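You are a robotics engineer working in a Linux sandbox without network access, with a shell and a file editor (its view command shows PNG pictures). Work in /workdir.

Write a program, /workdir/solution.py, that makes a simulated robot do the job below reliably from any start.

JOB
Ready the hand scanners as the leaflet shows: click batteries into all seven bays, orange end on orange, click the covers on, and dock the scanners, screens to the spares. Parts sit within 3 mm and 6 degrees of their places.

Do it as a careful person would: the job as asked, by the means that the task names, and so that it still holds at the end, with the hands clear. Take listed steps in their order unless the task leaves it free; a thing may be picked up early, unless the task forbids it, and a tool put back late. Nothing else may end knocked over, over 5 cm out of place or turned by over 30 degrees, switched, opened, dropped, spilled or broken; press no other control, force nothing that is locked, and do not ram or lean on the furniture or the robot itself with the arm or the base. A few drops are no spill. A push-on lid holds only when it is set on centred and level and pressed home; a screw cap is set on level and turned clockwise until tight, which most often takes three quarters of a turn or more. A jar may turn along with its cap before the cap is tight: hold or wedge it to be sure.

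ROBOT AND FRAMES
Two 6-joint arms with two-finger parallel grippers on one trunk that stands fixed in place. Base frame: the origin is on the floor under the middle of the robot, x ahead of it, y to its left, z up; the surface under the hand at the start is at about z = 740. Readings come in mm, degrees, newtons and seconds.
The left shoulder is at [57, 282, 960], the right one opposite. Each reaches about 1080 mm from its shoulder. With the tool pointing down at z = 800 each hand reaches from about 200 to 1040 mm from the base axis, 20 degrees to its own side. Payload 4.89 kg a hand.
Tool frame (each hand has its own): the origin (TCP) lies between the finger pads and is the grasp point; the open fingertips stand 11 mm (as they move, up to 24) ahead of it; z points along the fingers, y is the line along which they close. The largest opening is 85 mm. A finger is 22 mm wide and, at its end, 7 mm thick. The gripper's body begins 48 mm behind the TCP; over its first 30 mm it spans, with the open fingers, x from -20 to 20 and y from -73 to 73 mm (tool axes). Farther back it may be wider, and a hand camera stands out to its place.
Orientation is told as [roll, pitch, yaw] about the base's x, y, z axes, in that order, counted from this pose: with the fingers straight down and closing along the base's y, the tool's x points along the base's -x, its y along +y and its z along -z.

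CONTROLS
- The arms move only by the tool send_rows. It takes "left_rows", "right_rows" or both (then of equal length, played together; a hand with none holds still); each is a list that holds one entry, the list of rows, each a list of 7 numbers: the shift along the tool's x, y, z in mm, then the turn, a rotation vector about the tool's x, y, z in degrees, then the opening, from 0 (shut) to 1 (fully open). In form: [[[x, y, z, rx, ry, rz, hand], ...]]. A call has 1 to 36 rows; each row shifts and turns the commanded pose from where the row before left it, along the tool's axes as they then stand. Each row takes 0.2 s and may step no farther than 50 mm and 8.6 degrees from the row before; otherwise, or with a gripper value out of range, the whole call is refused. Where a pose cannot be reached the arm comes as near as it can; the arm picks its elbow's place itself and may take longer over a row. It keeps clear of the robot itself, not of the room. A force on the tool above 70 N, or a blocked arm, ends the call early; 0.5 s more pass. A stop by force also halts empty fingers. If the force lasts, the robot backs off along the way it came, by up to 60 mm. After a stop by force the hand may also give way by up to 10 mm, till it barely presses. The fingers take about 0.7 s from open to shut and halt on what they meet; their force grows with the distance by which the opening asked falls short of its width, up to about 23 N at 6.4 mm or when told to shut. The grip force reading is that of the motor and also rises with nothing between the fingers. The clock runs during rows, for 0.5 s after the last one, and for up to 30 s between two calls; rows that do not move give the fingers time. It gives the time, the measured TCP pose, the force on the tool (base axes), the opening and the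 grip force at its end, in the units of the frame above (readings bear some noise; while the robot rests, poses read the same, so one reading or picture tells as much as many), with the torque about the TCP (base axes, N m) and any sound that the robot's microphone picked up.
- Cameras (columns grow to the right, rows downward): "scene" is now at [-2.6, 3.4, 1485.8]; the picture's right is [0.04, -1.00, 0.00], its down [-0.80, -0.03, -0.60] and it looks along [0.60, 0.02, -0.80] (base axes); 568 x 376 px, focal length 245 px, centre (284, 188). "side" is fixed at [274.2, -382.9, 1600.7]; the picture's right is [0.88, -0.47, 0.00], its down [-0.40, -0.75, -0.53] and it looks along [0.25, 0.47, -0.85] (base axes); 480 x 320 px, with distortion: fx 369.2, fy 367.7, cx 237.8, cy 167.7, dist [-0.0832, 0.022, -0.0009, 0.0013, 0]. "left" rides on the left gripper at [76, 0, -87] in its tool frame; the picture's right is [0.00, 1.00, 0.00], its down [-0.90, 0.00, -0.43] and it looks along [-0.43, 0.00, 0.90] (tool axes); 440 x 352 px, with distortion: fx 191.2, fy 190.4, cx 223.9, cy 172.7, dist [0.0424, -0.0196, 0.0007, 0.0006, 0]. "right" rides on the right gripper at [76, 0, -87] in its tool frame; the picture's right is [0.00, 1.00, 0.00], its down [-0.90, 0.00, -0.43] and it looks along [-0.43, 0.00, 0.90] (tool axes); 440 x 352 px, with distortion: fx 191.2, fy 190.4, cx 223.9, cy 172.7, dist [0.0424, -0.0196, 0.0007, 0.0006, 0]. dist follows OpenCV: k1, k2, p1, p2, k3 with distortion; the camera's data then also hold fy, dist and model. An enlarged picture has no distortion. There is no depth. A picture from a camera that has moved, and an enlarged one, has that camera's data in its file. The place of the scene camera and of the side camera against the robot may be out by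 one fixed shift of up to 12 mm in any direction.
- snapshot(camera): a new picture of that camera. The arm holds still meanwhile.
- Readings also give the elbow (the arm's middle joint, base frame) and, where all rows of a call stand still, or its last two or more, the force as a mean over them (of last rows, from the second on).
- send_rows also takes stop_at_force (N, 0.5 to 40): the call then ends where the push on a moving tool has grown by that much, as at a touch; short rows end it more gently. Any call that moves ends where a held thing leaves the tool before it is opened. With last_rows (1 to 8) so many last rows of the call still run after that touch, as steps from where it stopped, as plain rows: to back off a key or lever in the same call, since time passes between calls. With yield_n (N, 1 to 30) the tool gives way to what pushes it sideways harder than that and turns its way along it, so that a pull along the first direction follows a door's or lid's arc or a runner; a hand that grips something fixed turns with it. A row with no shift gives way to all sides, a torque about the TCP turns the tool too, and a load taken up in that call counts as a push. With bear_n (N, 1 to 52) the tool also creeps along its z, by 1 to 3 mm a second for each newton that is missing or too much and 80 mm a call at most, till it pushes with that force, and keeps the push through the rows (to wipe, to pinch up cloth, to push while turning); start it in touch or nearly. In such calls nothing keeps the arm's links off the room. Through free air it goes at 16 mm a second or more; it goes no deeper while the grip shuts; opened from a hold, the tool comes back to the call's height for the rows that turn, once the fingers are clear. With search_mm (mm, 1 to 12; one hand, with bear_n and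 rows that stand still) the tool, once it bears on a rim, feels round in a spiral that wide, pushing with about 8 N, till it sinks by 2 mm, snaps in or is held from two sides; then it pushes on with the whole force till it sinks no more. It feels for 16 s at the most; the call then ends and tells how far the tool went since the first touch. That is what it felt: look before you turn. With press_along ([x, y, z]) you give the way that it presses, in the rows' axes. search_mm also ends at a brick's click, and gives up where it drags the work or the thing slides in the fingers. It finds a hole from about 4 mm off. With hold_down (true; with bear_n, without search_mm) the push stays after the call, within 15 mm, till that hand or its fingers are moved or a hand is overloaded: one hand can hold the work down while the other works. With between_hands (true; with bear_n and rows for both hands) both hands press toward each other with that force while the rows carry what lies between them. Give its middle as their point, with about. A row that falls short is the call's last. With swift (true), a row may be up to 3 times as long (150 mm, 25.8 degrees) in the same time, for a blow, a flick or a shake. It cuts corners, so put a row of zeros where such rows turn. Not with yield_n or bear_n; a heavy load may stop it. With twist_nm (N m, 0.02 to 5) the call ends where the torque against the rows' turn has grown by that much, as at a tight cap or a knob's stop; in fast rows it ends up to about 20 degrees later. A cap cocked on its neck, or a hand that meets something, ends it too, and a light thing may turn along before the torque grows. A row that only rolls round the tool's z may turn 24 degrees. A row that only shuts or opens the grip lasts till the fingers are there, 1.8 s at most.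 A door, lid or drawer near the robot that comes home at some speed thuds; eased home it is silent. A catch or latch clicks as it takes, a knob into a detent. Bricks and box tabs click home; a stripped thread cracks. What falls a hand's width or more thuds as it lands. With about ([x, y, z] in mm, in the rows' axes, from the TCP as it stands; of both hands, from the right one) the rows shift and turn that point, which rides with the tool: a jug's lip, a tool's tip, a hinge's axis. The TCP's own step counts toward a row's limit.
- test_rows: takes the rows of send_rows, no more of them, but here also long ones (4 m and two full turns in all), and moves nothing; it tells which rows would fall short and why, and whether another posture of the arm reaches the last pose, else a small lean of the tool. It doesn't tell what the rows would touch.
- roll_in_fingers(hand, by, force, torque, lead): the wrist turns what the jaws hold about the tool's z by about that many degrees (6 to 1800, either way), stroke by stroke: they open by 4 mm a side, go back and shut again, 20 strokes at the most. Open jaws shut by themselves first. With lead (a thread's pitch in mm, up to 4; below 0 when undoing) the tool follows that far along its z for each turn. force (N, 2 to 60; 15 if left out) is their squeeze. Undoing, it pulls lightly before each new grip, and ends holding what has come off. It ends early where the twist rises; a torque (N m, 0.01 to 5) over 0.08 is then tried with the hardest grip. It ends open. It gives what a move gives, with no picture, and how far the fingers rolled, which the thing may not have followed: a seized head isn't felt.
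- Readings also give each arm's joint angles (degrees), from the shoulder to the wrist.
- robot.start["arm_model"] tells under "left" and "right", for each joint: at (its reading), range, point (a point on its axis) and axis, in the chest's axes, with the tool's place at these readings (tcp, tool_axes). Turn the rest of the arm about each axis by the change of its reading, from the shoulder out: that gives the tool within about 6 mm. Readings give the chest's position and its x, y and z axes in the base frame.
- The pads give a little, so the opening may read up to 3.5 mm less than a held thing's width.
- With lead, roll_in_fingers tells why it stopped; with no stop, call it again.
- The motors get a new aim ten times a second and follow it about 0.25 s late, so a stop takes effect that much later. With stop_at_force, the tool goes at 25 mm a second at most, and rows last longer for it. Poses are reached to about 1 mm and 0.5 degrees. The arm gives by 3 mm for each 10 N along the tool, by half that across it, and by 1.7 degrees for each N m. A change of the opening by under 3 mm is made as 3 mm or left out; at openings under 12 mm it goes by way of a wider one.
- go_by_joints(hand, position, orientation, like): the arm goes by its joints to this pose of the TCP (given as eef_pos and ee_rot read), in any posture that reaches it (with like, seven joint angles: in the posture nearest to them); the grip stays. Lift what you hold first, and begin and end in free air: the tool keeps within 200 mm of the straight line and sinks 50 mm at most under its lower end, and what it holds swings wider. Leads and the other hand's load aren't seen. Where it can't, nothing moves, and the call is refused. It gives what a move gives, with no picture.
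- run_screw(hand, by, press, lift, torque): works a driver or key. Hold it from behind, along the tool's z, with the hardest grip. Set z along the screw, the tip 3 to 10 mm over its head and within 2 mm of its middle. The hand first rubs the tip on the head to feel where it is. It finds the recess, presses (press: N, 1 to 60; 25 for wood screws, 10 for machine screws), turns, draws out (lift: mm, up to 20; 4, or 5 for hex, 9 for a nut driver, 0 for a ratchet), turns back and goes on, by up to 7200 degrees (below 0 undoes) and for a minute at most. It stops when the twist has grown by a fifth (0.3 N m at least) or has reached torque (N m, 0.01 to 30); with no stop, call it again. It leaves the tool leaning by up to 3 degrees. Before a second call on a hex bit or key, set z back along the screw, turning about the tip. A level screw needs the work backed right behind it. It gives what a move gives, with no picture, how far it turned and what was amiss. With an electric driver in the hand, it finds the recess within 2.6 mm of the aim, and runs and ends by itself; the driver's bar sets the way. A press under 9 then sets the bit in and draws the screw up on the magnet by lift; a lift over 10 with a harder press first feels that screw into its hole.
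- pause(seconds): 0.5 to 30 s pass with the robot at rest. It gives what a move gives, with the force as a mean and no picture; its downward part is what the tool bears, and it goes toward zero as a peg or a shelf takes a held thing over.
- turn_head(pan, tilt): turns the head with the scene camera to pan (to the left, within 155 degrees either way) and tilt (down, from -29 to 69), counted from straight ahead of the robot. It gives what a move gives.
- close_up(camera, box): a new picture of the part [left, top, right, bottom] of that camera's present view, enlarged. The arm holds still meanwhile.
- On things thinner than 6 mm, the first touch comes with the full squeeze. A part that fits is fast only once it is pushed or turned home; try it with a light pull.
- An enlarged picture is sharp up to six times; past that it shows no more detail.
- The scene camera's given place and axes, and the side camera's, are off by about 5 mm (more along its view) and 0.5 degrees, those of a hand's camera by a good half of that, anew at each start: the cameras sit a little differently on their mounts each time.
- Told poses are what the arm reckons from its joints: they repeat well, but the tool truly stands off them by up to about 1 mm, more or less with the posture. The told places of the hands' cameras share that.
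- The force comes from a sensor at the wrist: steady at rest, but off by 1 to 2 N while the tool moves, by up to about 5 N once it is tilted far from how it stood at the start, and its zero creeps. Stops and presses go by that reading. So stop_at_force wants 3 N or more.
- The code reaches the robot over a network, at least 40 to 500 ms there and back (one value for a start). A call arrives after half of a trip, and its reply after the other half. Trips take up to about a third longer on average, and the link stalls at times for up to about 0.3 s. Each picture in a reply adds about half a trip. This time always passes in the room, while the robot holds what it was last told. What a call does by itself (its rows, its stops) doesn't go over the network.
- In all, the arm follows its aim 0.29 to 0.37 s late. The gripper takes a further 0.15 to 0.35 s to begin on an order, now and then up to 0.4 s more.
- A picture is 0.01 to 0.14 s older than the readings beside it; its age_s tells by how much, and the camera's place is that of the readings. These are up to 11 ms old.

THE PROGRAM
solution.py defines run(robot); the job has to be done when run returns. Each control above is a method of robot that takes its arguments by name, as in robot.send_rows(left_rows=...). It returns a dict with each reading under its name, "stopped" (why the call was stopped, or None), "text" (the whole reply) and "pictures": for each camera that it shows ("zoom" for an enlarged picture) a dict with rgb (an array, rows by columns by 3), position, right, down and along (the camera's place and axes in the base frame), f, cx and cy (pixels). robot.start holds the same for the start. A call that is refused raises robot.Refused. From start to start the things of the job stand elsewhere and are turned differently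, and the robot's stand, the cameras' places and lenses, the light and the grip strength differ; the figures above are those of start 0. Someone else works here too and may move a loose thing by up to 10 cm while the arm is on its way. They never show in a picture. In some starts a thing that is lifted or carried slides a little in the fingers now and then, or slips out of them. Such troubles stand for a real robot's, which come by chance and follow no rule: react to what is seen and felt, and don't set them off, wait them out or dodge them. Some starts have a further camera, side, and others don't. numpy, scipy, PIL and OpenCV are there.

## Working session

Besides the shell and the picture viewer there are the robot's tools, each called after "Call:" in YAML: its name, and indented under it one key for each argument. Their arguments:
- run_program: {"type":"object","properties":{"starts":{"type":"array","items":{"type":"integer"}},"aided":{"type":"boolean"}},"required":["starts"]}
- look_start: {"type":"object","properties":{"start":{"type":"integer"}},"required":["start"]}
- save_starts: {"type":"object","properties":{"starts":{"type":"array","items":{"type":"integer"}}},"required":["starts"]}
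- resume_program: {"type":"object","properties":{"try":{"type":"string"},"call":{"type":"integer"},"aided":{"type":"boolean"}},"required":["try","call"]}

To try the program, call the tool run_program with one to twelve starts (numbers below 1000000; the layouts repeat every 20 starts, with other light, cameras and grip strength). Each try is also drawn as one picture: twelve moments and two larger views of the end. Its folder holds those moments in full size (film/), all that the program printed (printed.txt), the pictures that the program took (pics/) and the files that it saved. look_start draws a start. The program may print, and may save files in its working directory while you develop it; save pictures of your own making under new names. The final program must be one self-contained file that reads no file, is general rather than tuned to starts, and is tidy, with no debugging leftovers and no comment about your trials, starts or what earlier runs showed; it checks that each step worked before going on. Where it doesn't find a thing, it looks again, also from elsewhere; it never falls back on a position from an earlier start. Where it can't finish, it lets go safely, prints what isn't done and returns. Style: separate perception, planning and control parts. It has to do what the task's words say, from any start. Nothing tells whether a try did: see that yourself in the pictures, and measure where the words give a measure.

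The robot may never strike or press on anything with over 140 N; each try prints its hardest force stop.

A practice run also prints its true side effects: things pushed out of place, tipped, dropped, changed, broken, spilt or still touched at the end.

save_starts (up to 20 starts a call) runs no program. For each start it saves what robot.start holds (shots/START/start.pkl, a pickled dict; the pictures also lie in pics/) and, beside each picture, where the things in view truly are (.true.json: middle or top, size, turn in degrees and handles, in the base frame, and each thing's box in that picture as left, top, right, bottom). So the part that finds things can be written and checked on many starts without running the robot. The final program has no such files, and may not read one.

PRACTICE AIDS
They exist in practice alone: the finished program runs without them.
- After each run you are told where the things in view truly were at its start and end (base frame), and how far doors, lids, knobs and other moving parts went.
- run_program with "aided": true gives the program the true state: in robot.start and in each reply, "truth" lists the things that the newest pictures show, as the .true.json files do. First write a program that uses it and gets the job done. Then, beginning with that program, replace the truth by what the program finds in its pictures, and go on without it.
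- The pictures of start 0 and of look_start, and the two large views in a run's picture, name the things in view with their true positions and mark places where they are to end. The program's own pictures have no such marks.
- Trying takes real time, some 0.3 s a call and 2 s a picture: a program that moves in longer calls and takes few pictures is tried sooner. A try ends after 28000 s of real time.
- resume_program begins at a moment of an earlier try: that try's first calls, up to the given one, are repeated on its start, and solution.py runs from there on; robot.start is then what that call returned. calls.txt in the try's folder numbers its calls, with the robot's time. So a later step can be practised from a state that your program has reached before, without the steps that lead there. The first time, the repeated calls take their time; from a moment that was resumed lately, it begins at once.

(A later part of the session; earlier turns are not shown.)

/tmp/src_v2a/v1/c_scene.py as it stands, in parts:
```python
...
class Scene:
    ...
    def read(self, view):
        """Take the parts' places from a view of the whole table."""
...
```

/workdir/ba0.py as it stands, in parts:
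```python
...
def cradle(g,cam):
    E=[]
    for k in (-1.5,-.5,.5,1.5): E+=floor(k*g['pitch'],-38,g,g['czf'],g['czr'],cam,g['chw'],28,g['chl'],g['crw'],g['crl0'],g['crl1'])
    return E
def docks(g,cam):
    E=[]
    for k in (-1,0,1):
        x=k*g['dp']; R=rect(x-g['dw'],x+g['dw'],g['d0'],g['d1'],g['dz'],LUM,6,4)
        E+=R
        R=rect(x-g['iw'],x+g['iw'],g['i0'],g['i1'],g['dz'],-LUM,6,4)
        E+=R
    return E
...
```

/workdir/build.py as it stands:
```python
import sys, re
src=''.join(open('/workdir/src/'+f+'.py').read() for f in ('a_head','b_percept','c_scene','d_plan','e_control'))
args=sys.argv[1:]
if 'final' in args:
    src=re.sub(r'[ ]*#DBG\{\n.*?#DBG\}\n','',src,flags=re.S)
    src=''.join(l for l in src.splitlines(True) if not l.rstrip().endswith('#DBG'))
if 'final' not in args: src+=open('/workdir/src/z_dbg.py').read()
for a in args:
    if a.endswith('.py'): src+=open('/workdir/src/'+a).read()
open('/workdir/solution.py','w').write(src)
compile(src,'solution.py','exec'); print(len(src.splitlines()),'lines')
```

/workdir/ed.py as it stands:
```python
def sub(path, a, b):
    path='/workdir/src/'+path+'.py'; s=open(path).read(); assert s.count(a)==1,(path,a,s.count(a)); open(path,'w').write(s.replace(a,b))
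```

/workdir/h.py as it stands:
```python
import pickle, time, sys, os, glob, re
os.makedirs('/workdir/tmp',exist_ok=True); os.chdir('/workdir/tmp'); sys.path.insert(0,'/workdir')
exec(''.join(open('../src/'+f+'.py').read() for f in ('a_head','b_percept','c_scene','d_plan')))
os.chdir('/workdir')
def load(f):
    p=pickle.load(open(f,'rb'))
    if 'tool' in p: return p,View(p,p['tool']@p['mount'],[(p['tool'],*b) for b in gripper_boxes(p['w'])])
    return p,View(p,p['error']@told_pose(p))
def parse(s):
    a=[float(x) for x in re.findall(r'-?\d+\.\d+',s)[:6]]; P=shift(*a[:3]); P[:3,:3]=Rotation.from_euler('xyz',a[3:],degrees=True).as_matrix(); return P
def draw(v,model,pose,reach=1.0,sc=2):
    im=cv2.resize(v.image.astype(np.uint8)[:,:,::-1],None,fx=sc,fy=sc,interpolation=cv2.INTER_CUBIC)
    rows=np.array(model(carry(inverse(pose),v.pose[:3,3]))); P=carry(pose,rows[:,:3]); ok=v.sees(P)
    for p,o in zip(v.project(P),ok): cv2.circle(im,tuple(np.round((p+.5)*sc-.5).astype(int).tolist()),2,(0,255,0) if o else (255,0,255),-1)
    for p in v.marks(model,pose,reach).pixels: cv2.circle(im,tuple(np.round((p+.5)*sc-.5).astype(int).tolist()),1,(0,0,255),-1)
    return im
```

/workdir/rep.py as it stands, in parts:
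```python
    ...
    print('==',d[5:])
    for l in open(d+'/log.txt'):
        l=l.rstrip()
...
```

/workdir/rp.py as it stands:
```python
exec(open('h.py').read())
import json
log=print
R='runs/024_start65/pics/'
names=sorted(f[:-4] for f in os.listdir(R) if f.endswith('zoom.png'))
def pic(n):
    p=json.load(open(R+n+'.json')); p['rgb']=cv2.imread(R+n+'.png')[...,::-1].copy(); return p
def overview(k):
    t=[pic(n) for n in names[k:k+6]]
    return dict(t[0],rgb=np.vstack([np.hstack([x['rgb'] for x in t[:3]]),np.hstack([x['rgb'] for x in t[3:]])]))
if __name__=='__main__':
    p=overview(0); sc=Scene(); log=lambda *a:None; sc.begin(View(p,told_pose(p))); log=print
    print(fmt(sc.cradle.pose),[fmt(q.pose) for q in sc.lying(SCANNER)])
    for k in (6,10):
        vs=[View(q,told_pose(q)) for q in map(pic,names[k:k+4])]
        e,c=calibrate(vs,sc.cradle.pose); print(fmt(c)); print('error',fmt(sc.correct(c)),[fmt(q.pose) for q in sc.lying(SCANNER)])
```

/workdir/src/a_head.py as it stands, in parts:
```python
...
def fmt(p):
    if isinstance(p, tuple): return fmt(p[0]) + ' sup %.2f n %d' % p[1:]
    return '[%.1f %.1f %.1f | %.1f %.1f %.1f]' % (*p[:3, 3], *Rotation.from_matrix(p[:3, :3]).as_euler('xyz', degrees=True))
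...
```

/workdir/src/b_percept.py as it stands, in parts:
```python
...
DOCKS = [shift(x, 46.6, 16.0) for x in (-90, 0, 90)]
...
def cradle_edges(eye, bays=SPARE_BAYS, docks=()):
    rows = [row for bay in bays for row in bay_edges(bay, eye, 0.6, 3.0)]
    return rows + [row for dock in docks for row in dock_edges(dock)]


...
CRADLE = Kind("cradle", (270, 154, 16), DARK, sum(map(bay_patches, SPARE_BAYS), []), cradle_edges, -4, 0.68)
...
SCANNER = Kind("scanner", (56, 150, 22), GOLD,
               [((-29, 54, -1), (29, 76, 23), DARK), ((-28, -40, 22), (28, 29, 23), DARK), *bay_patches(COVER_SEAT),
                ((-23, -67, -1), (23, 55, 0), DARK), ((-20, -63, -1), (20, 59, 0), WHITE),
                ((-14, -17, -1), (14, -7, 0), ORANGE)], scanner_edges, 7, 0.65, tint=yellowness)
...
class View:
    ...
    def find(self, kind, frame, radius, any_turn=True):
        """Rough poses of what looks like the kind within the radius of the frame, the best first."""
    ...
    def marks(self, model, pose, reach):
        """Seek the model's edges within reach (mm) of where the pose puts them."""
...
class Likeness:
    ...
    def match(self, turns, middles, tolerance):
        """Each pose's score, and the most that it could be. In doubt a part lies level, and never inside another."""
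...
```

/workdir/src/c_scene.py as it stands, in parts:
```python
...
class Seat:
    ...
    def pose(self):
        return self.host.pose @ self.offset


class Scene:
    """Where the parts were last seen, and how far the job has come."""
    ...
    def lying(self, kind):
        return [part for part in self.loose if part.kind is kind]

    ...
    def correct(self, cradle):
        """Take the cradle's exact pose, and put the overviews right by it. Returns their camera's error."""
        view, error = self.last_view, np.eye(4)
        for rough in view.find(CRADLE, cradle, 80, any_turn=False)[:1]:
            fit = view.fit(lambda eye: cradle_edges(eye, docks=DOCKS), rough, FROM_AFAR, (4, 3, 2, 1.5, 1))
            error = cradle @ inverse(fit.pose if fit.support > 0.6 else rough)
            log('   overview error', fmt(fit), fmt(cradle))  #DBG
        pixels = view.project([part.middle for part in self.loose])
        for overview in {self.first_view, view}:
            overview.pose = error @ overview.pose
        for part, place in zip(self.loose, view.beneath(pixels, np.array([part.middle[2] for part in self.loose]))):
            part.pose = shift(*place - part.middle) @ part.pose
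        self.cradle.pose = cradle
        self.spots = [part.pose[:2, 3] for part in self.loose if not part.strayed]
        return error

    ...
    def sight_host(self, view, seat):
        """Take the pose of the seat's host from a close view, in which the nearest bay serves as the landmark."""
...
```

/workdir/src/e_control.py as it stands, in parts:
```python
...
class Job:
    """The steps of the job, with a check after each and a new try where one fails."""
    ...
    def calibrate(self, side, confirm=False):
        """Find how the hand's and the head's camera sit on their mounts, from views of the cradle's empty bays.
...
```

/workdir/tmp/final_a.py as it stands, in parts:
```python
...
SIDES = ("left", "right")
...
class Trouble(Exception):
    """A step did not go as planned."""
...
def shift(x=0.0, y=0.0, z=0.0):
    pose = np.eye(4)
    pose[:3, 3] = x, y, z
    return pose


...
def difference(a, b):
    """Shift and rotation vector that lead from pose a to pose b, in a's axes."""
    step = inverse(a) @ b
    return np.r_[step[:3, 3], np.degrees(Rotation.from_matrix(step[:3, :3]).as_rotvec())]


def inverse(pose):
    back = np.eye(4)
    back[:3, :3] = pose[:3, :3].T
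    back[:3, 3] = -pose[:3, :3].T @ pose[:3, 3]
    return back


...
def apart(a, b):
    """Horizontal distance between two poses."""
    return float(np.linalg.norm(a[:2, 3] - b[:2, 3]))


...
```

```bash
cd /workdir; for f in $(grep -l "TROUBLE the cradle is not where" runs/0[12]*/log.txt); do echo $f $(grep -n "TROUBLE the cradle is not where" $f | head -1 | cut -d: -f1) first pick: $(grep -n "^PICK" $f | head -1 | cut -d: -f1); done
cat > al.py <<'EOF'
exec(open('h.py').read())
import pickle
log=lambda *a:None
def views_of(run):
    L=open(run+'/log.txt').read().splitlines(); n=0; out=[]
    for l in L:
        m=re.match(r'\s*(\d+) t\d',l)
        if m: n=int(m[1])
        if l.startswith('PLACE'): out.append(['place',None,parse(l)])
        if l.startswith('   host') and out[-1][1] is None: out[-1][1]=glob.glob(f'{run}/{n+1:03d}_*.pkl')[0]; out[-1].append(parse(l[9:]))
    return L,out
for run in sys.argv[1:]:
    L,out=views_of(run)
    cr=[parse(l.split('n ')[-1][3:]) for l in L if 'overview error' in l][-1]
    hand=sorted(f for f in glob.glob(run+'/*.pkl') if 'left' in f or 'right' in f)[:4]
    vs=[load(f)[1] for f in hand]; res=[]
    for dx,dy in ((0,0),(64,0),(-64,0),(50,10),(-75,-10)):
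        try: res.append('%.0f'%difference(cr,calibrate(vs,cr@shift(dx,dy))[1])[0])
        except Trouble: res.append('-')
    print(run[5:],'cal',res)
    sc=Scene(); filled=[]
    for _,f,seat,bay in out:
        sc.cradle.pose=cr
        near=[s for s in sc.seats if not s.filled and np.linalg.norm(s.pose[:3,3]-seat[:3,3])<10]
        if not near: continue
        s=near[0]; p,v=load(f); v.blockers.append((p['tool']@p['held'],s.kind.box[0]-1,s.kind.box[1]+1)); res=[]
        for dx,dy in ((0,0),(64,0),(-64,0),(50,10),(-75,-10),(90,0),(-90,0)):
            sc.cradle.pose=cr@shift(dx,dy); msgs=[]; log=lambda *a:msgs.append(a)
            try: sc.sight_host(v,s); res.append('%.0f'%difference(cr,sc.cradle.pose)[0])
            except Trouble: res.append('-')
            res[-1]+='('+[m for m in msgs if 'host' in m[0]][0][2].split('sup ')[1].replace(' n ','/')+')'
        log=lambda *a:None
        print('   ',s.kind.name,sc.seats.index(s),*res); s.filled=True
EOF
python3 al.py runs/022_start55 runs/022_start60 runs/022_start62
```

```text
runs/018_start38/log.txt 38 first pick: 96
runs/020_start27/log.txt 36 first pick: 91
runs/022_start54/log.txt 36 first pick: 93
runs/022_start59/log.txt 38 first pick: 97
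runs/023_start31/log.txt 36 first pick: 94
022_start55 cal ['-0', '64', '-64', '-', '-64']
    battery 3 1(0.97/89) 65(0.66/89) -63(1.00/45) -(0.00/0) -63(1.00/45) -(0.16/20) -(0.38/9)
    battery 2 0(0.99/137) 64(0.77/105) -(0.32/32) -(0.31/40) -(0.34/34) -(0.31/40) -(0.20/16)
    battery 1 0(1.00/135) 64(0.61/56) -64(0.77/105) -(0.37/33) -64(0.77/105) -(0.37/33) -(0.21/27)
    battery 0 0(0.98/87) -(0.59/22) -(0.30/40) -(0.59/22) -(0.14/16) -(0.59/22) -(0.12/15)
    scanner 6 1(0.93/136) -(0.51/101) -64(0.76/73) -(0.04/9) -(0.00/0) -(0.37/72) -89(0.72/60)
    scanner 5 1(0.93/143) 66(0.73/96) -63(0.67/84) -(0.06/10) -(0.00/0) -(0.49/67) -(0.39/49)
    scanner 4 1(1.00/94) 66(0.76/59) -(0.53/68) -(0.11/10) -(0.00/0) -(0.55/39) -(0.00/0)
022_start60 cal ['0', '64', '-64', '-', '-']
    battery 2 0(1.00/139) 64(1.00/139) -64(1.00/93) 64(1.00/139) -64(1.00/93) -(0.29/35) -(0.36/26)
    battery 0 0(1.00/83) 64(1.00/43) -(0.38/44) 64(1.00/43) -(0.17/19) -(0.40/14) -(0.15/16)
    battery 3 -0(1.00/96) -(0.15/21) -71(0.66/27) -(0.12/16) -71(0.66/27) -(0.08/10) -71(0.66/27)
    battery 1 0(1.00/147) -(0.28/24) -(0.39/57) -(0.26/24) -(0.39/56) -(0.26/24) -(0.38/54)
    scanner 6 -0(0.95/146) -(0.56/112) -66(0.73/76) -(0.11/24) -(0.14/11) -(0.40/78) -90(0.73/64)
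    scanner 5 -0(0.93/143) 64(0.69/92) -64(0.66/84) -(0.10/18) -(0.12/11) -(0.51/69) -(0.39/50)
    scanner 4 -0(1.00/99) 64(0.74/60) -(0.55/73) -(0.08/8) -(0.09/8) -(0.55/40) -(0.20/26)
022_start62 cal ['0', '64', '-64', '-', '-']
    battery 3 -0(0.94/85) 64(0.65/86) -64(1.00/43) -(0.15/17) -64(1.00/43) -(0.19/23) -(0.50/11)
    battery 1 0(1.00/141) 64(1.00/94) -(0.44/64) 64(1.00/94) -(0.45/65) 64(1.00/94) -(0.18/23)
    battery 0 0(1.00/97) -(0.60/25) -(0.22/31) -(0.60/25) -(0.08/10) -(0.57/24) -(0.06/8)
    battery 2 0(0.99/146) -(0.46/66) -(0.25/25) -(0.19/28) -(0.29/26) -(0.22/29) -(0.28/25)
    scanner 4 -0(0.94/146) 65(0.79/83) -(0.55/111) -(0.16/21) -(0.08/13) 90(0.75/69) -(0.39/79)
    scanner 6 0(0.94/126) -(0.57/79) -65(0.77/77) -(0.14/24) -(0.21/16) -(0.31/48) -90(0.73/62)
    scanner 5 0(1.00/101) 65(0.83/76) -63(0.80/80) -(0.14/20) -(0.27/19) -(0.45/44) -(0.44/48)
```

```bash
cd /workdir; python3 - <<'EOF'
import glob,re,numpy as np
S=[];H=[];M=[]
for f in sorted(glob.glob('/workdir/runs/01[6-9]*/log.txt')+glob.glob('/workdir/runs/02*/log.txt')):
    v=[]
    for l in open(f):
        if 'cal view' in l: v.append(float(l.split('sup ')[1].split()[0]))
        if l.startswith('   calib'): S.append((min(v),np.mean(v))); v=[]
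        if l.startswith('TROUBLE'): v=[]
        if l.startswith('   host'):
            a=np.array(re.findall(r'-?\d+\.\d+',l),float)
            if abs(a[9]-756)<1 and a[6]>0.6: H.append((a[6],np.hypot(*(a[:2]-a[7:9]))))
print(len(S),np.round(np.percentile(S,[0,1,5,50],axis=0),2).tolist())
print(len(H),np.round(np.percentile(H,[0,1,5,50,99,100],axis=0),2).tolist())
EOF
cat > al2.py <<'EOF'
exec(open('h.py').read())
log=lambda *a:None
for run in sys.argv[1:]:
    L=open(run+'/log.txt').read().splitlines()
    cr=[parse(l.split('n ')[-1][3:]) for l in L if 'overview error' in l][-1]
    vs=[load(f)[1] for f in sorted(f for f in glob.glob(run+'/*.pkl') if 'left' in f or 'right' in f)[:4]]; out=[]
    for dx in (0,64,-64):
        r=[]
        for v in vs:
            fit=v.fit(cradle_edges,cr@shift(dx),(8, 8, 6, 1, 1, 3), (6, 4, 2, 1, 0.7))
            d=v.fit(lambda eye:cradle_edges(eye,(),DOCKS),fit.pose,(1,1,1,.1,.1,.1),(1,))
            r.append('%.2f/%.2f'%(fit.support,d.support))
        out.append(' '.join(r))
    print(run[9:],' | '.join(out))
EOF
python3 al2.py runs/022_start5[5678] runs/022_start6* runs/019_start4[0-3]
```

```text
102 [[0.92, 0.94], [0.92, 0.94], [0.94, 0.95], [0.99, 1.0]]
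356 [[0.8, 0.0], [0.85, 0.0], [0.89, 0.1], [0.98, 0.41], [1.0, 1.9], [1.0, 2.62]]
start55 1.00/0.99 1.00/0.89 1.00/0.95 0.98/0.95 | 1.00/0.52 0.78/0.48 0.99/0.61 1.00/0.45 | 1.00/0.62 0.79/0.56 1.00/0.50 0.96/0.53
start56 1.00/0.99 1.00/0.86 1.00/0.97 0.97/0.91 | 1.00/0.51 0.78/0.48 0.99/0.55 1.00/0.42 | 1.00/0.53 0.79/0.56 1.00/0.47 0.96/0.50
start57 1.00/0.96 1.00/0.83 1.00/0.87 1.00/0.87 | 1.00/0.48 0.78/0.50 0.95/0.31 0.98/0.51 | 0.99/0.54 0.79/0.55 1.00/0.53 1.00/0.43
start58 1.00/0.95 1.00/0.84 1.00/0.87 1.00/0.93 | 1.00/0.53 0.79/0.59 0.89/0.48 0.99/0.53 | 1.00/0.67 0.77/0.52 1.00/0.56 1.00/0.45
start60 0.96/0.97 1.00/0.72 0.97/0.83 0.96/0.85 | 1.00/0.44 0.77/0.42 0.90/0.54 0.94/0.57 | 0.93/0.49 0.76/0.45 0.89/0.62 1.00/0.47
start61 0.96/0.92 1.00/0.68 0.98/0.91 0.96/0.89 | 1.00/0.55 0.77/0.40 0.84/0.55 0.91/0.46 | 0.95/0.55 0.81/0.41 0.96/0.61 1.00/0.46
start62 0.99/0.96 1.00/0.83 1.00/0.86 0.99/0.87 | 1.00/0.57 0.79/0.49 0.89/0.53 0.90/0.41 | 0.96/0.65 0.77/0.46 0.95/0.53 1.00/0.43
start63 1.00/0.96 1.00/0.84 1.00/0.92 1.00/0.97 | 1.00/0.64 0.79/0.61 0.94/0.48 1.00/0.56 | 1.00/0.62 0.79/0.59 0.99/0.52 1.00/0.47
start40 1.00/0.97 1.00/0.84 1.00/0.89 1.00/0.92 | 1.00/0.55 0.79/0.51 1.00/0.44 1.00/0.65 | 0.99/0.58 0.79/0.61 0.96/0.37 1.00/0.53
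start41 1.00/0.94 1.00/0.83 1.00/0.90 1.00/0.97 | 1.00/0.53 0.77/0.47 0.86/0.51 0.97/0.45 | 1.00/0.57 0.85/0.46 1.00/0.55 1.00/0.52
start42 1.00/0.96 1.00/0.82 1.00/0.93 0.99/0.93 | 1.00/0.45 0.79/0.58 0.94/0.53 0.96/0.51 | 0.98/0.60 0.78/0.51 1.00/0.56 1.00/0.44
start43 0.96/0.95 1.00/0.70 0.97/0.97 0.96/0.89 | 1.00/0.54 0.81/0.51 0.91/0.42 0.95/0.48 | 0.94/0.56 0.82/0.43 0.96/0.50 1.00/0.35
```

```bash
cd /workdir; cat > /tmp/e.py <<'EOF'
from ed import sub
B,C,D,E='b_percept','c_scene','d_plan','e_control'
sub(B,'''def screen_edges():''','''def empty_cradle_edges(eye):
    return cradle_edges(eye, docks=DOCKS)


def screen_edges():''')
sub(C,'''view.fit(lambda eye: cradle_edges(eye, docks=DOCKS), rough,''','''view.fit(empty_cradle_edges, rough,''')
sub(B,'''    marks = []
    for view in views:
        rough = view.find(CRADLE, cradle, 25, any_turn=False) or [cradle]
        fit = view.fit(cradle_edges, rough[0], (8, 8, 6, 1, 1, 3), (6, 4, 2, 1, 0.7))
        log('   cal view', fmt(fit))  #DBG
        if fit.support < 0.7:
            raise Trouble("the cradle is not where it was seen")
        marks.append(view.marks(cradle_edges, fit.pose, 0.7))
''','''    marks, bays, whole = [], [], []
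    for view in views:
        rough = view.find(CRADLE, cradle, 25, any_turn=False) or [cradle]
        fit = view.fit(cradle_edges, rough[0], (8, 8, 6, 1, 1, 3), (6, 4, 2, 1, 0.7))
        marks.append(view.marks(cradle_edges, fit.pose, 0.7))
        bays.append(fit.support)
        whole.append(view.fit(empty_cradle_edges, fit.pose, (1, 1, 1, 0.1, 0.1, 0.1), (1,)).support)
        log('   cal view', fmt(fit), round(whole[-1], 2))  #DBG
    if min(bays) < 0.7 or np.mean(whole) < 0.72:  # the bays alone also fit one bay further on
        raise Trouble("the cradle is not where it was seen")
''')
sub(C,'''        host.strayed = fit.support < 0.6 or fit.count < 25
        if host.strayed:
            raise Trouble(f"the {host.kind.name} is not where it was seen")
        host.pose = fit.pose @ inverse(bay.offset)
''','''        # One of the cradle's bays looks like the next, so a cradle that has moved is sought as a whole.
        moved = host is self.cradle and not host.searched and apart(fit.pose, bay.pose) > 6
        host.strayed = moved or fit.support < 0.6 or fit.count < 25
        if host.strayed:
            raise Trouble(f"the {host.kind.name} is not where it was seen")
        host.pose, host.searched = fit.pose @ inverse(bay.offset), False
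''')
sub(C,'''        self.cradle.pose = cradle
''','''        self.cradle.pose, self.cradle.searched = cradle, False
''')
EOF
PYTHONPATH=. python3 /tmp/e.py; python3 al.py runs/022_start60 runs/022_start61 | cut -c1-150; python3 rp.py | grep -v "like\|cal"
```

```text
022_start60 cal ['0', '64', '-64', '-', '-']
    battery 2 0(1.00/139) 64(1.00/139) -64(1.00/93) -(1.00/139) -(1.00/93) -(0.29/35) -(0.36/26)
    battery 0 0(1.00/83) 64(1.00/43) -(0.38/44) -(1.00/43) -(0.17/19) -(0.40/14) -(0.15/16)
    battery 3 -0(1.00/96) -(0.15/21) -(0.66/27) -(0.12/16) -(0.66/27) -(0.08/10) -(0.66/27)
    battery 1 0(1.00/147) -(0.28/24) -(0.39/57) -(0.26/24) -(0.39/56) -(0.26/24) -(0.38/54)
    scanner 6 -0(0.95/146) -(0.56/112) -66(0.73/76) -(0.11/24) -(0.14/11) -(0.40/78) -90(0.73/64)
    scanner 5 -0(0.93/143) 64(0.69/92) -64(0.66/84) -(0.10/18) -(0.12/11) -(0.51/69) -(0.39/50)
    scanner 4 -0(1.00/99) 64(0.74/60) -(0.55/73) -(0.08/8) -(0.09/8) -(0.55/40) -(0.20/26)
022_start61 cal ['1', '65', '-63', '-', '-']
    battery 3 0(1.00/91) 64(0.68/92) -64(1.00/44) -(0.00/0) -(1.00/44) -(0.17/21) -(0.38/9)
    battery 2 0(1.00/137) 64(0.79/107) -(0.35/35) -(0.37/49) -(0.35/35) -(0.37/49) -(0.27/21)
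    battery 0 1(0.96/85) 65(0.86/36) -(0.19/25) -(0.86/36) -(0.08/9) -(0.86/36) -(0.09/11)
    battery 1 1(1.00/136) -(0.31/29) -(0.50/68) -(0.31/29) -(0.35/48) -(0.31/29) -(0.28/39)
    scanner 5 0(0.89/174) 65(0.64/100) -65(0.66/103) -(0.06/12) -(0.19/24) -(0.47/72) -(0.48/72)
    scanner 4 1(0.96/102) 66(0.75/58) -(0.56/93) -(0.12/11) -(0.09/11) 91(0.60/41) -(0.28/49)
    scanner 6 1(0.94/58) -(0.45/39) -63(0.61/34) -(0.00/0) -(0.16/9) -(0.18/16) -89(0.65/37)
[719.4 -61.9 740.0 | 0.0 0.0 -78.0] ['[495.2 5.9 740.0 | 0.0 0.0 -94.0]', '[494.3 237.5 740.0 | -0.0 -0.0 153.3]', '[519.0 102.8 740.0 | 0.0 -0.0 -87.3]']
[736.0 -71.0 739.7 | 0.0 0.0 -79.5]
   overview error [708.7 -62.3 750.9 | 0.0 0.0 -80.3] sup 0.92 n 288 [736.0 -71.0 739.7 | 0.0 0.0 -79.5]
error [26.4 -18.2 -11.2 | -0.0 0.0 0.8] ['[514.0 -5.8 740.0 | 0.0 0.0 -94.0]', '[510.0 222.2 740.0 | -0.0 -0.0 153.3]', '[536.2 90.0 740.0 | 0.0 -0.0 -87.3]']
[737.1 -72.4 739.9 | 0.0 0.0 -79.7]
   overview error [735.9 -71.0 739.8 | 0.0 0.0 -79.5] sup 0.92 n 288 [737.1 -72.4 739.9 | 0.0 0.0 -79.7]
error [1.4 0.5 0.0 | -0.0 0.0 -0.2] ['[515.4 -6.6 740.0 | 0.0 0.0 -94.0]', '[512.1 221.4 740.0 | -0.0 -0.0 153.3]', '[537.9 89.1 740.0 | 0.0 -0.0 -87.3]']
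```

```bash
cd /workdir; cat > /tmp/e.py <<'EOF'
from ed import sub
B,C,D,E='b_percept','c_scene','d_plan','e_control'
sub(B,'''def empty_cradle_edges(eye):
    return cradle_edges(eye, docks=DOCKS)


''','')
sub(C,'''view.fit(empty_cradle_edges, rough,''','''view.fit(lambda eye: cradle_edges(eye, docks=DOCKS), rough,''')
sub(B,'''marks, bays, whole = [], [], []''','''marks, bays, docks = [], [], []''')
sub(B,'''        whole.append(view.fit(empty_cradle_edges, fit.pose, (1, 1, 1, 0.1, 0.1, 0.1), (1,)).support)
''','''        docks.append(view.fit(lambda eye: cradle_edges(eye, (), DOCKS), fit.pose, np.repeat((1, 0.1), 3), (1,)).support)
''')
sub(B,'round(whole[-1], 2)','round(docks[-1], 2)')
sub(B,'np.mean(whole) < 0.72','np.mean(docks) < 0.7')
EOF
PYTHONPATH=. python3 /tmp/e.py; cat > al3.py <<'EOF'
exec(open('h.py').read())
log=lambda *a:None
R=[]
for run in sys.argv[1:]:
    L=open(run+'/log.txt').read().splitlines()
    if any('TROUBLE the cradle' in l for l in L): continue
    try: cr=[parse(l.split('n ')[-1][3:]) for l in L if 'overview error' in l][-1]
    except IndexError: continue
    first=[int(l.split()[0]) for l in L[:[k for k,l in enumerate(L) if l.startswith('PICK')][0]] if re.match(r'\s*\d+ t\d',l)][-1]+1
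    for side in SIDES:
        vs=[load(f)[1] for f in sorted(glob.glob(run+f'/*{side}.pkl')) if int(os.path.basename(f)[:3])<=first]; out=[]
        for dx in (0,64,-64):
            out.append(np.mean([v.fit(lambda eye:cradle_edges(eye,(),DOCKS),v.fit(cradle_edges,cr@shift(dx),(8, 8, 6, 1, 1, 3), (6, 4, 2, 1, 0.7)).pose,(1,1,1,.1,.1,.1),(1,)).support for v in vs]))
        R.append(out)
print(len(R),np.round(np.percentile(R,[0,5,50,95,100],axis=0),2).T.tolist())
EOF
python3 al3.py runs/01[89]_* runs/02[0-35]_*; python3 al.py runs/022_start60 | head -1
```

```text
76 [[0.84, 0.84, 0.89, 0.93, 0.94], [0.4, 0.45, 0.5, 0.56, 0.58], [0.42, 0.45, 0.5, 0.55, 0.57]]
022_start60 cal ['0', '-', '-', '-', '-']
```

```bash
cd /workdir; cat > src/x_conf.py <<'EOF'

# ---- practice only: a wrong first correction; later, all scanners and the cradle are taken for lost
_correct = Scene.correct; N = [0, 0]
def correct(self, cradle):
    N[0] += 1
    if N[0] > 1: return _correct(self, cradle)
    e = _correct(self, shift(27, -15) @ cradle); self.cradle.pose = cradle
    return e
Scene.correct = correct
_bring = Job.bring
def bring(self, kind):
    N[1] += 1; sc = self.scene
    if N[1] == 3: sc.cradle.pose = sc.cradle.pose @ shift(50, 8)
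    if N[1] in (7, 10):
        for p in sc.lying(SCANNER): p.strayed = True
        raise Trouble('lost')
    return _bring(self, kind)
Job.bring = bring
EOF
python3 build.py x_conf.py
```

```text
1762 lines
```

Call:
run_program:
  starts: [65,47]
  aided: true

```text
start 65: the program ran to its end; ended at 941 s after 394 calls; force stops 0; side effects: none; picture: runs/026_start65/film.png
truly, at the start (base frame, mm): charging cradle middle [707.0, -59.0, 762.0], turned -80.0 degrees; hand scanner middle [486.0, 239.0, 751.0], turned 153.0 degrees; hand scanner middle [509.0, 104.0, 751.0], turned -87.0 degrees; hand scanner middle [486.0, 9.0, 751.0], turned -94.0 degrees; scanner battery middle [742.0, -259.0, 746.0], turned 170.0 degrees; scanner battery middle [440.0, -91.0, 746.0], turned -117.0 degrees; scanner battery middle [569.0, -288.0, 746.0], turned -44.0 degrees; scanner battery middle [651.0, -284.0, 746.0], turned 138.0 degrees; scanner battery middle [456.0, -270.0, 746.0], turned -129.0 degrees; scanner battery middle [548.0, -74.0, 746.0], turned 94.0 degrees; scanner battery middle [539.0, -160.0, 746.0], turned -92.0 degrees; battery cover middle [773.0, 141.0, 746.0], turned 80.0 degrees; battery cover middle [614.0, 249.0, 746.0], turned 74.0 degrees; battery cover middle [659.0, 146.0, 746.0], turned -115.0 degrees; bearing block middle [567.0, 360.0, 751.0], turned -90.0 degrees; bearing block middle [511.0, 360.0, 751.0], turned -92.0 degrees
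truly, at the end (base frame, mm): charging cradle middle [707.0, -59.0, 762.0], turned -80.0 degrees; hand scanner middle [739.0, 38.0, 831.0], turned 100.0 degrees; hand scanner middle [754.0, -51.0, 831.0], turned 100.0 degrees; hand scanner middle [769.0, -139.0, 831.0], turned 99.0 degrees; scanner battery middle [687.0, -160.0, 763.0], turned -81.0 degrees; scanner battery middle [783.0, -137.0, 827.0], turned 99.0 degrees; scanner battery middle [767.0, -49.0, 827.0], turned 100.0 degrees; scanner battery middle [676.0, -97.0, 763.0], turned -80.0 degrees; scanner battery middle [665.0, -34.0, 763.0], turned -80.0 degrees; scanner battery middle [752.0, 40.0, 827.0], turned 100.0 degrees; scanner battery middle [654.0, 29.0, 763.0], turned -80.0 degrees; battery cover middle [786.0, -136.0, 827.0], turned -81.0 degrees; battery cover middle [756.0, 41.0, 827.0], turned -80.0 degrees; battery cover middle [770.0, -48.0, 827.0], turned -80.0 degrees; guide rail middle [447.0, 670.0, 751.0], turned -90.0 degrees; guide rail middle [513.0, 670.0, 751.0], turned -90.0 degrees
Trouble: the cradle was moved between two looks.
Trouble: the battery slipped out of the right hand.
Trouble: the cradle is not where it was seen.
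Trouble: lost.
Trouble: lost.
Trouble: the scanner slipped out of the left hand.

start 47: the program ran to its end; ended at 864 s after 368 calls; force stops 0; side effects: none; picture: runs/026_start47/film.png
truly, at the start (base frame, mm): charging cradle middle [741.0, 10.0, 762.0], turned -85.0 degrees; hand scanner middle [527.0, 245.0, 751.0], turned -82.0 degrees; hand scanner middle [545.0, 161.0, 751.0], turned -92.0 degrees; hand scanner middle [547.0, 76.0, 751.0], turned -91.0 degrees; scanner battery middle [581.0, -312.0, 746.0], turned -173.0 degrees; scanner battery middle [582.0, -89.0, 746.0], turned -83.0 degrees; scanner battery middle [633.0, -214.0, 746.0], turned -12.0 degrees; scanner battery middle [794.0, -261.0, 746.0], turned -26.0 degrees; scanner battery middle [498.0, -231.0, 746.0], turned -130.0 degrees; scanner battery middle [484.0, -316.0, 746.0], turned 41.0 degrees; scanner battery middle [663.0, -315.0, 746.0], turned 98.0 degrees; battery cover middle [823.0, 219.0, 746.0], turned -86.0 degrees; battery cover middle [668.0, 342.0, 746.0], turned -1.0 degrees; battery cover middle [579.0, -7.0, 746.0], turned -107.0 degrees; bearing block middle [505.0, 410.0, 751.0], turned -87.0 degrees; bearing block middle [561.0, 410.0, 751.0], turned -92.0 degrees
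truly, at the end (base frame, mm): charging cradle middle [741.0, 10.0, 762.0], turned -85.0 degrees; hand scanner middle [780.0, 104.0, 831.0], turned 96.0 degrees; hand scanner middle [788.0, 15.0, 831.0], turned 96.0 degrees; hand scanner middle [797.0, -74.0, 831.0], turned 95.0 degrees; scanner battery middle [811.0, -73.0, 827.0], turned 95.0 degrees; scanner battery middle [695.0, 102.0, 763.0], turned -85.0 degrees; scanner battery middle [707.0, -25.0, 763.0], turned -85.0 degrees; scanner battery middle [713.0, -89.0, 763.0], turned -84.0 degrees; scanner battery middle [701.0, 39.0, 763.0], turned -85.0 degrees; scanner battery middle [802.0, 17.0, 827.0], turned 96.0 degrees; scanner battery middle [794.0, 105.0, 827.0], turned 96.0 degrees; battery cover middle [805.0, 17.0, 827.0], turned 96.0 degrees; battery cover middle [797.0, 106.0, 827.0], turned -84.0 degrees; battery cover middle [814.0, -73.0, 827.0], turned 95.0 degrees; guide rail middle [497.0, 720.0, 751.0], turned -90.0 degrees; bearing block middle [505.0, 520.0, 751.0], turned -93.0 degrees
Trouble: the cradle was moved between two looks.
Trouble: the cradle is not where it was seen.
Trouble: lost.
Trouble: lost.
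```

```bash
cd /workdir && python3 build.py final && wc -l solution.py && awk 'length>120' solution.py | head; grep -n "DBG\|pickle\|open(" solution.py; python3 -c "import ast;ast.parse(open('solution.py').read())" && cp solution.py tmp/final_b.py
```

```text
1661 lines
1661 solution.py
```

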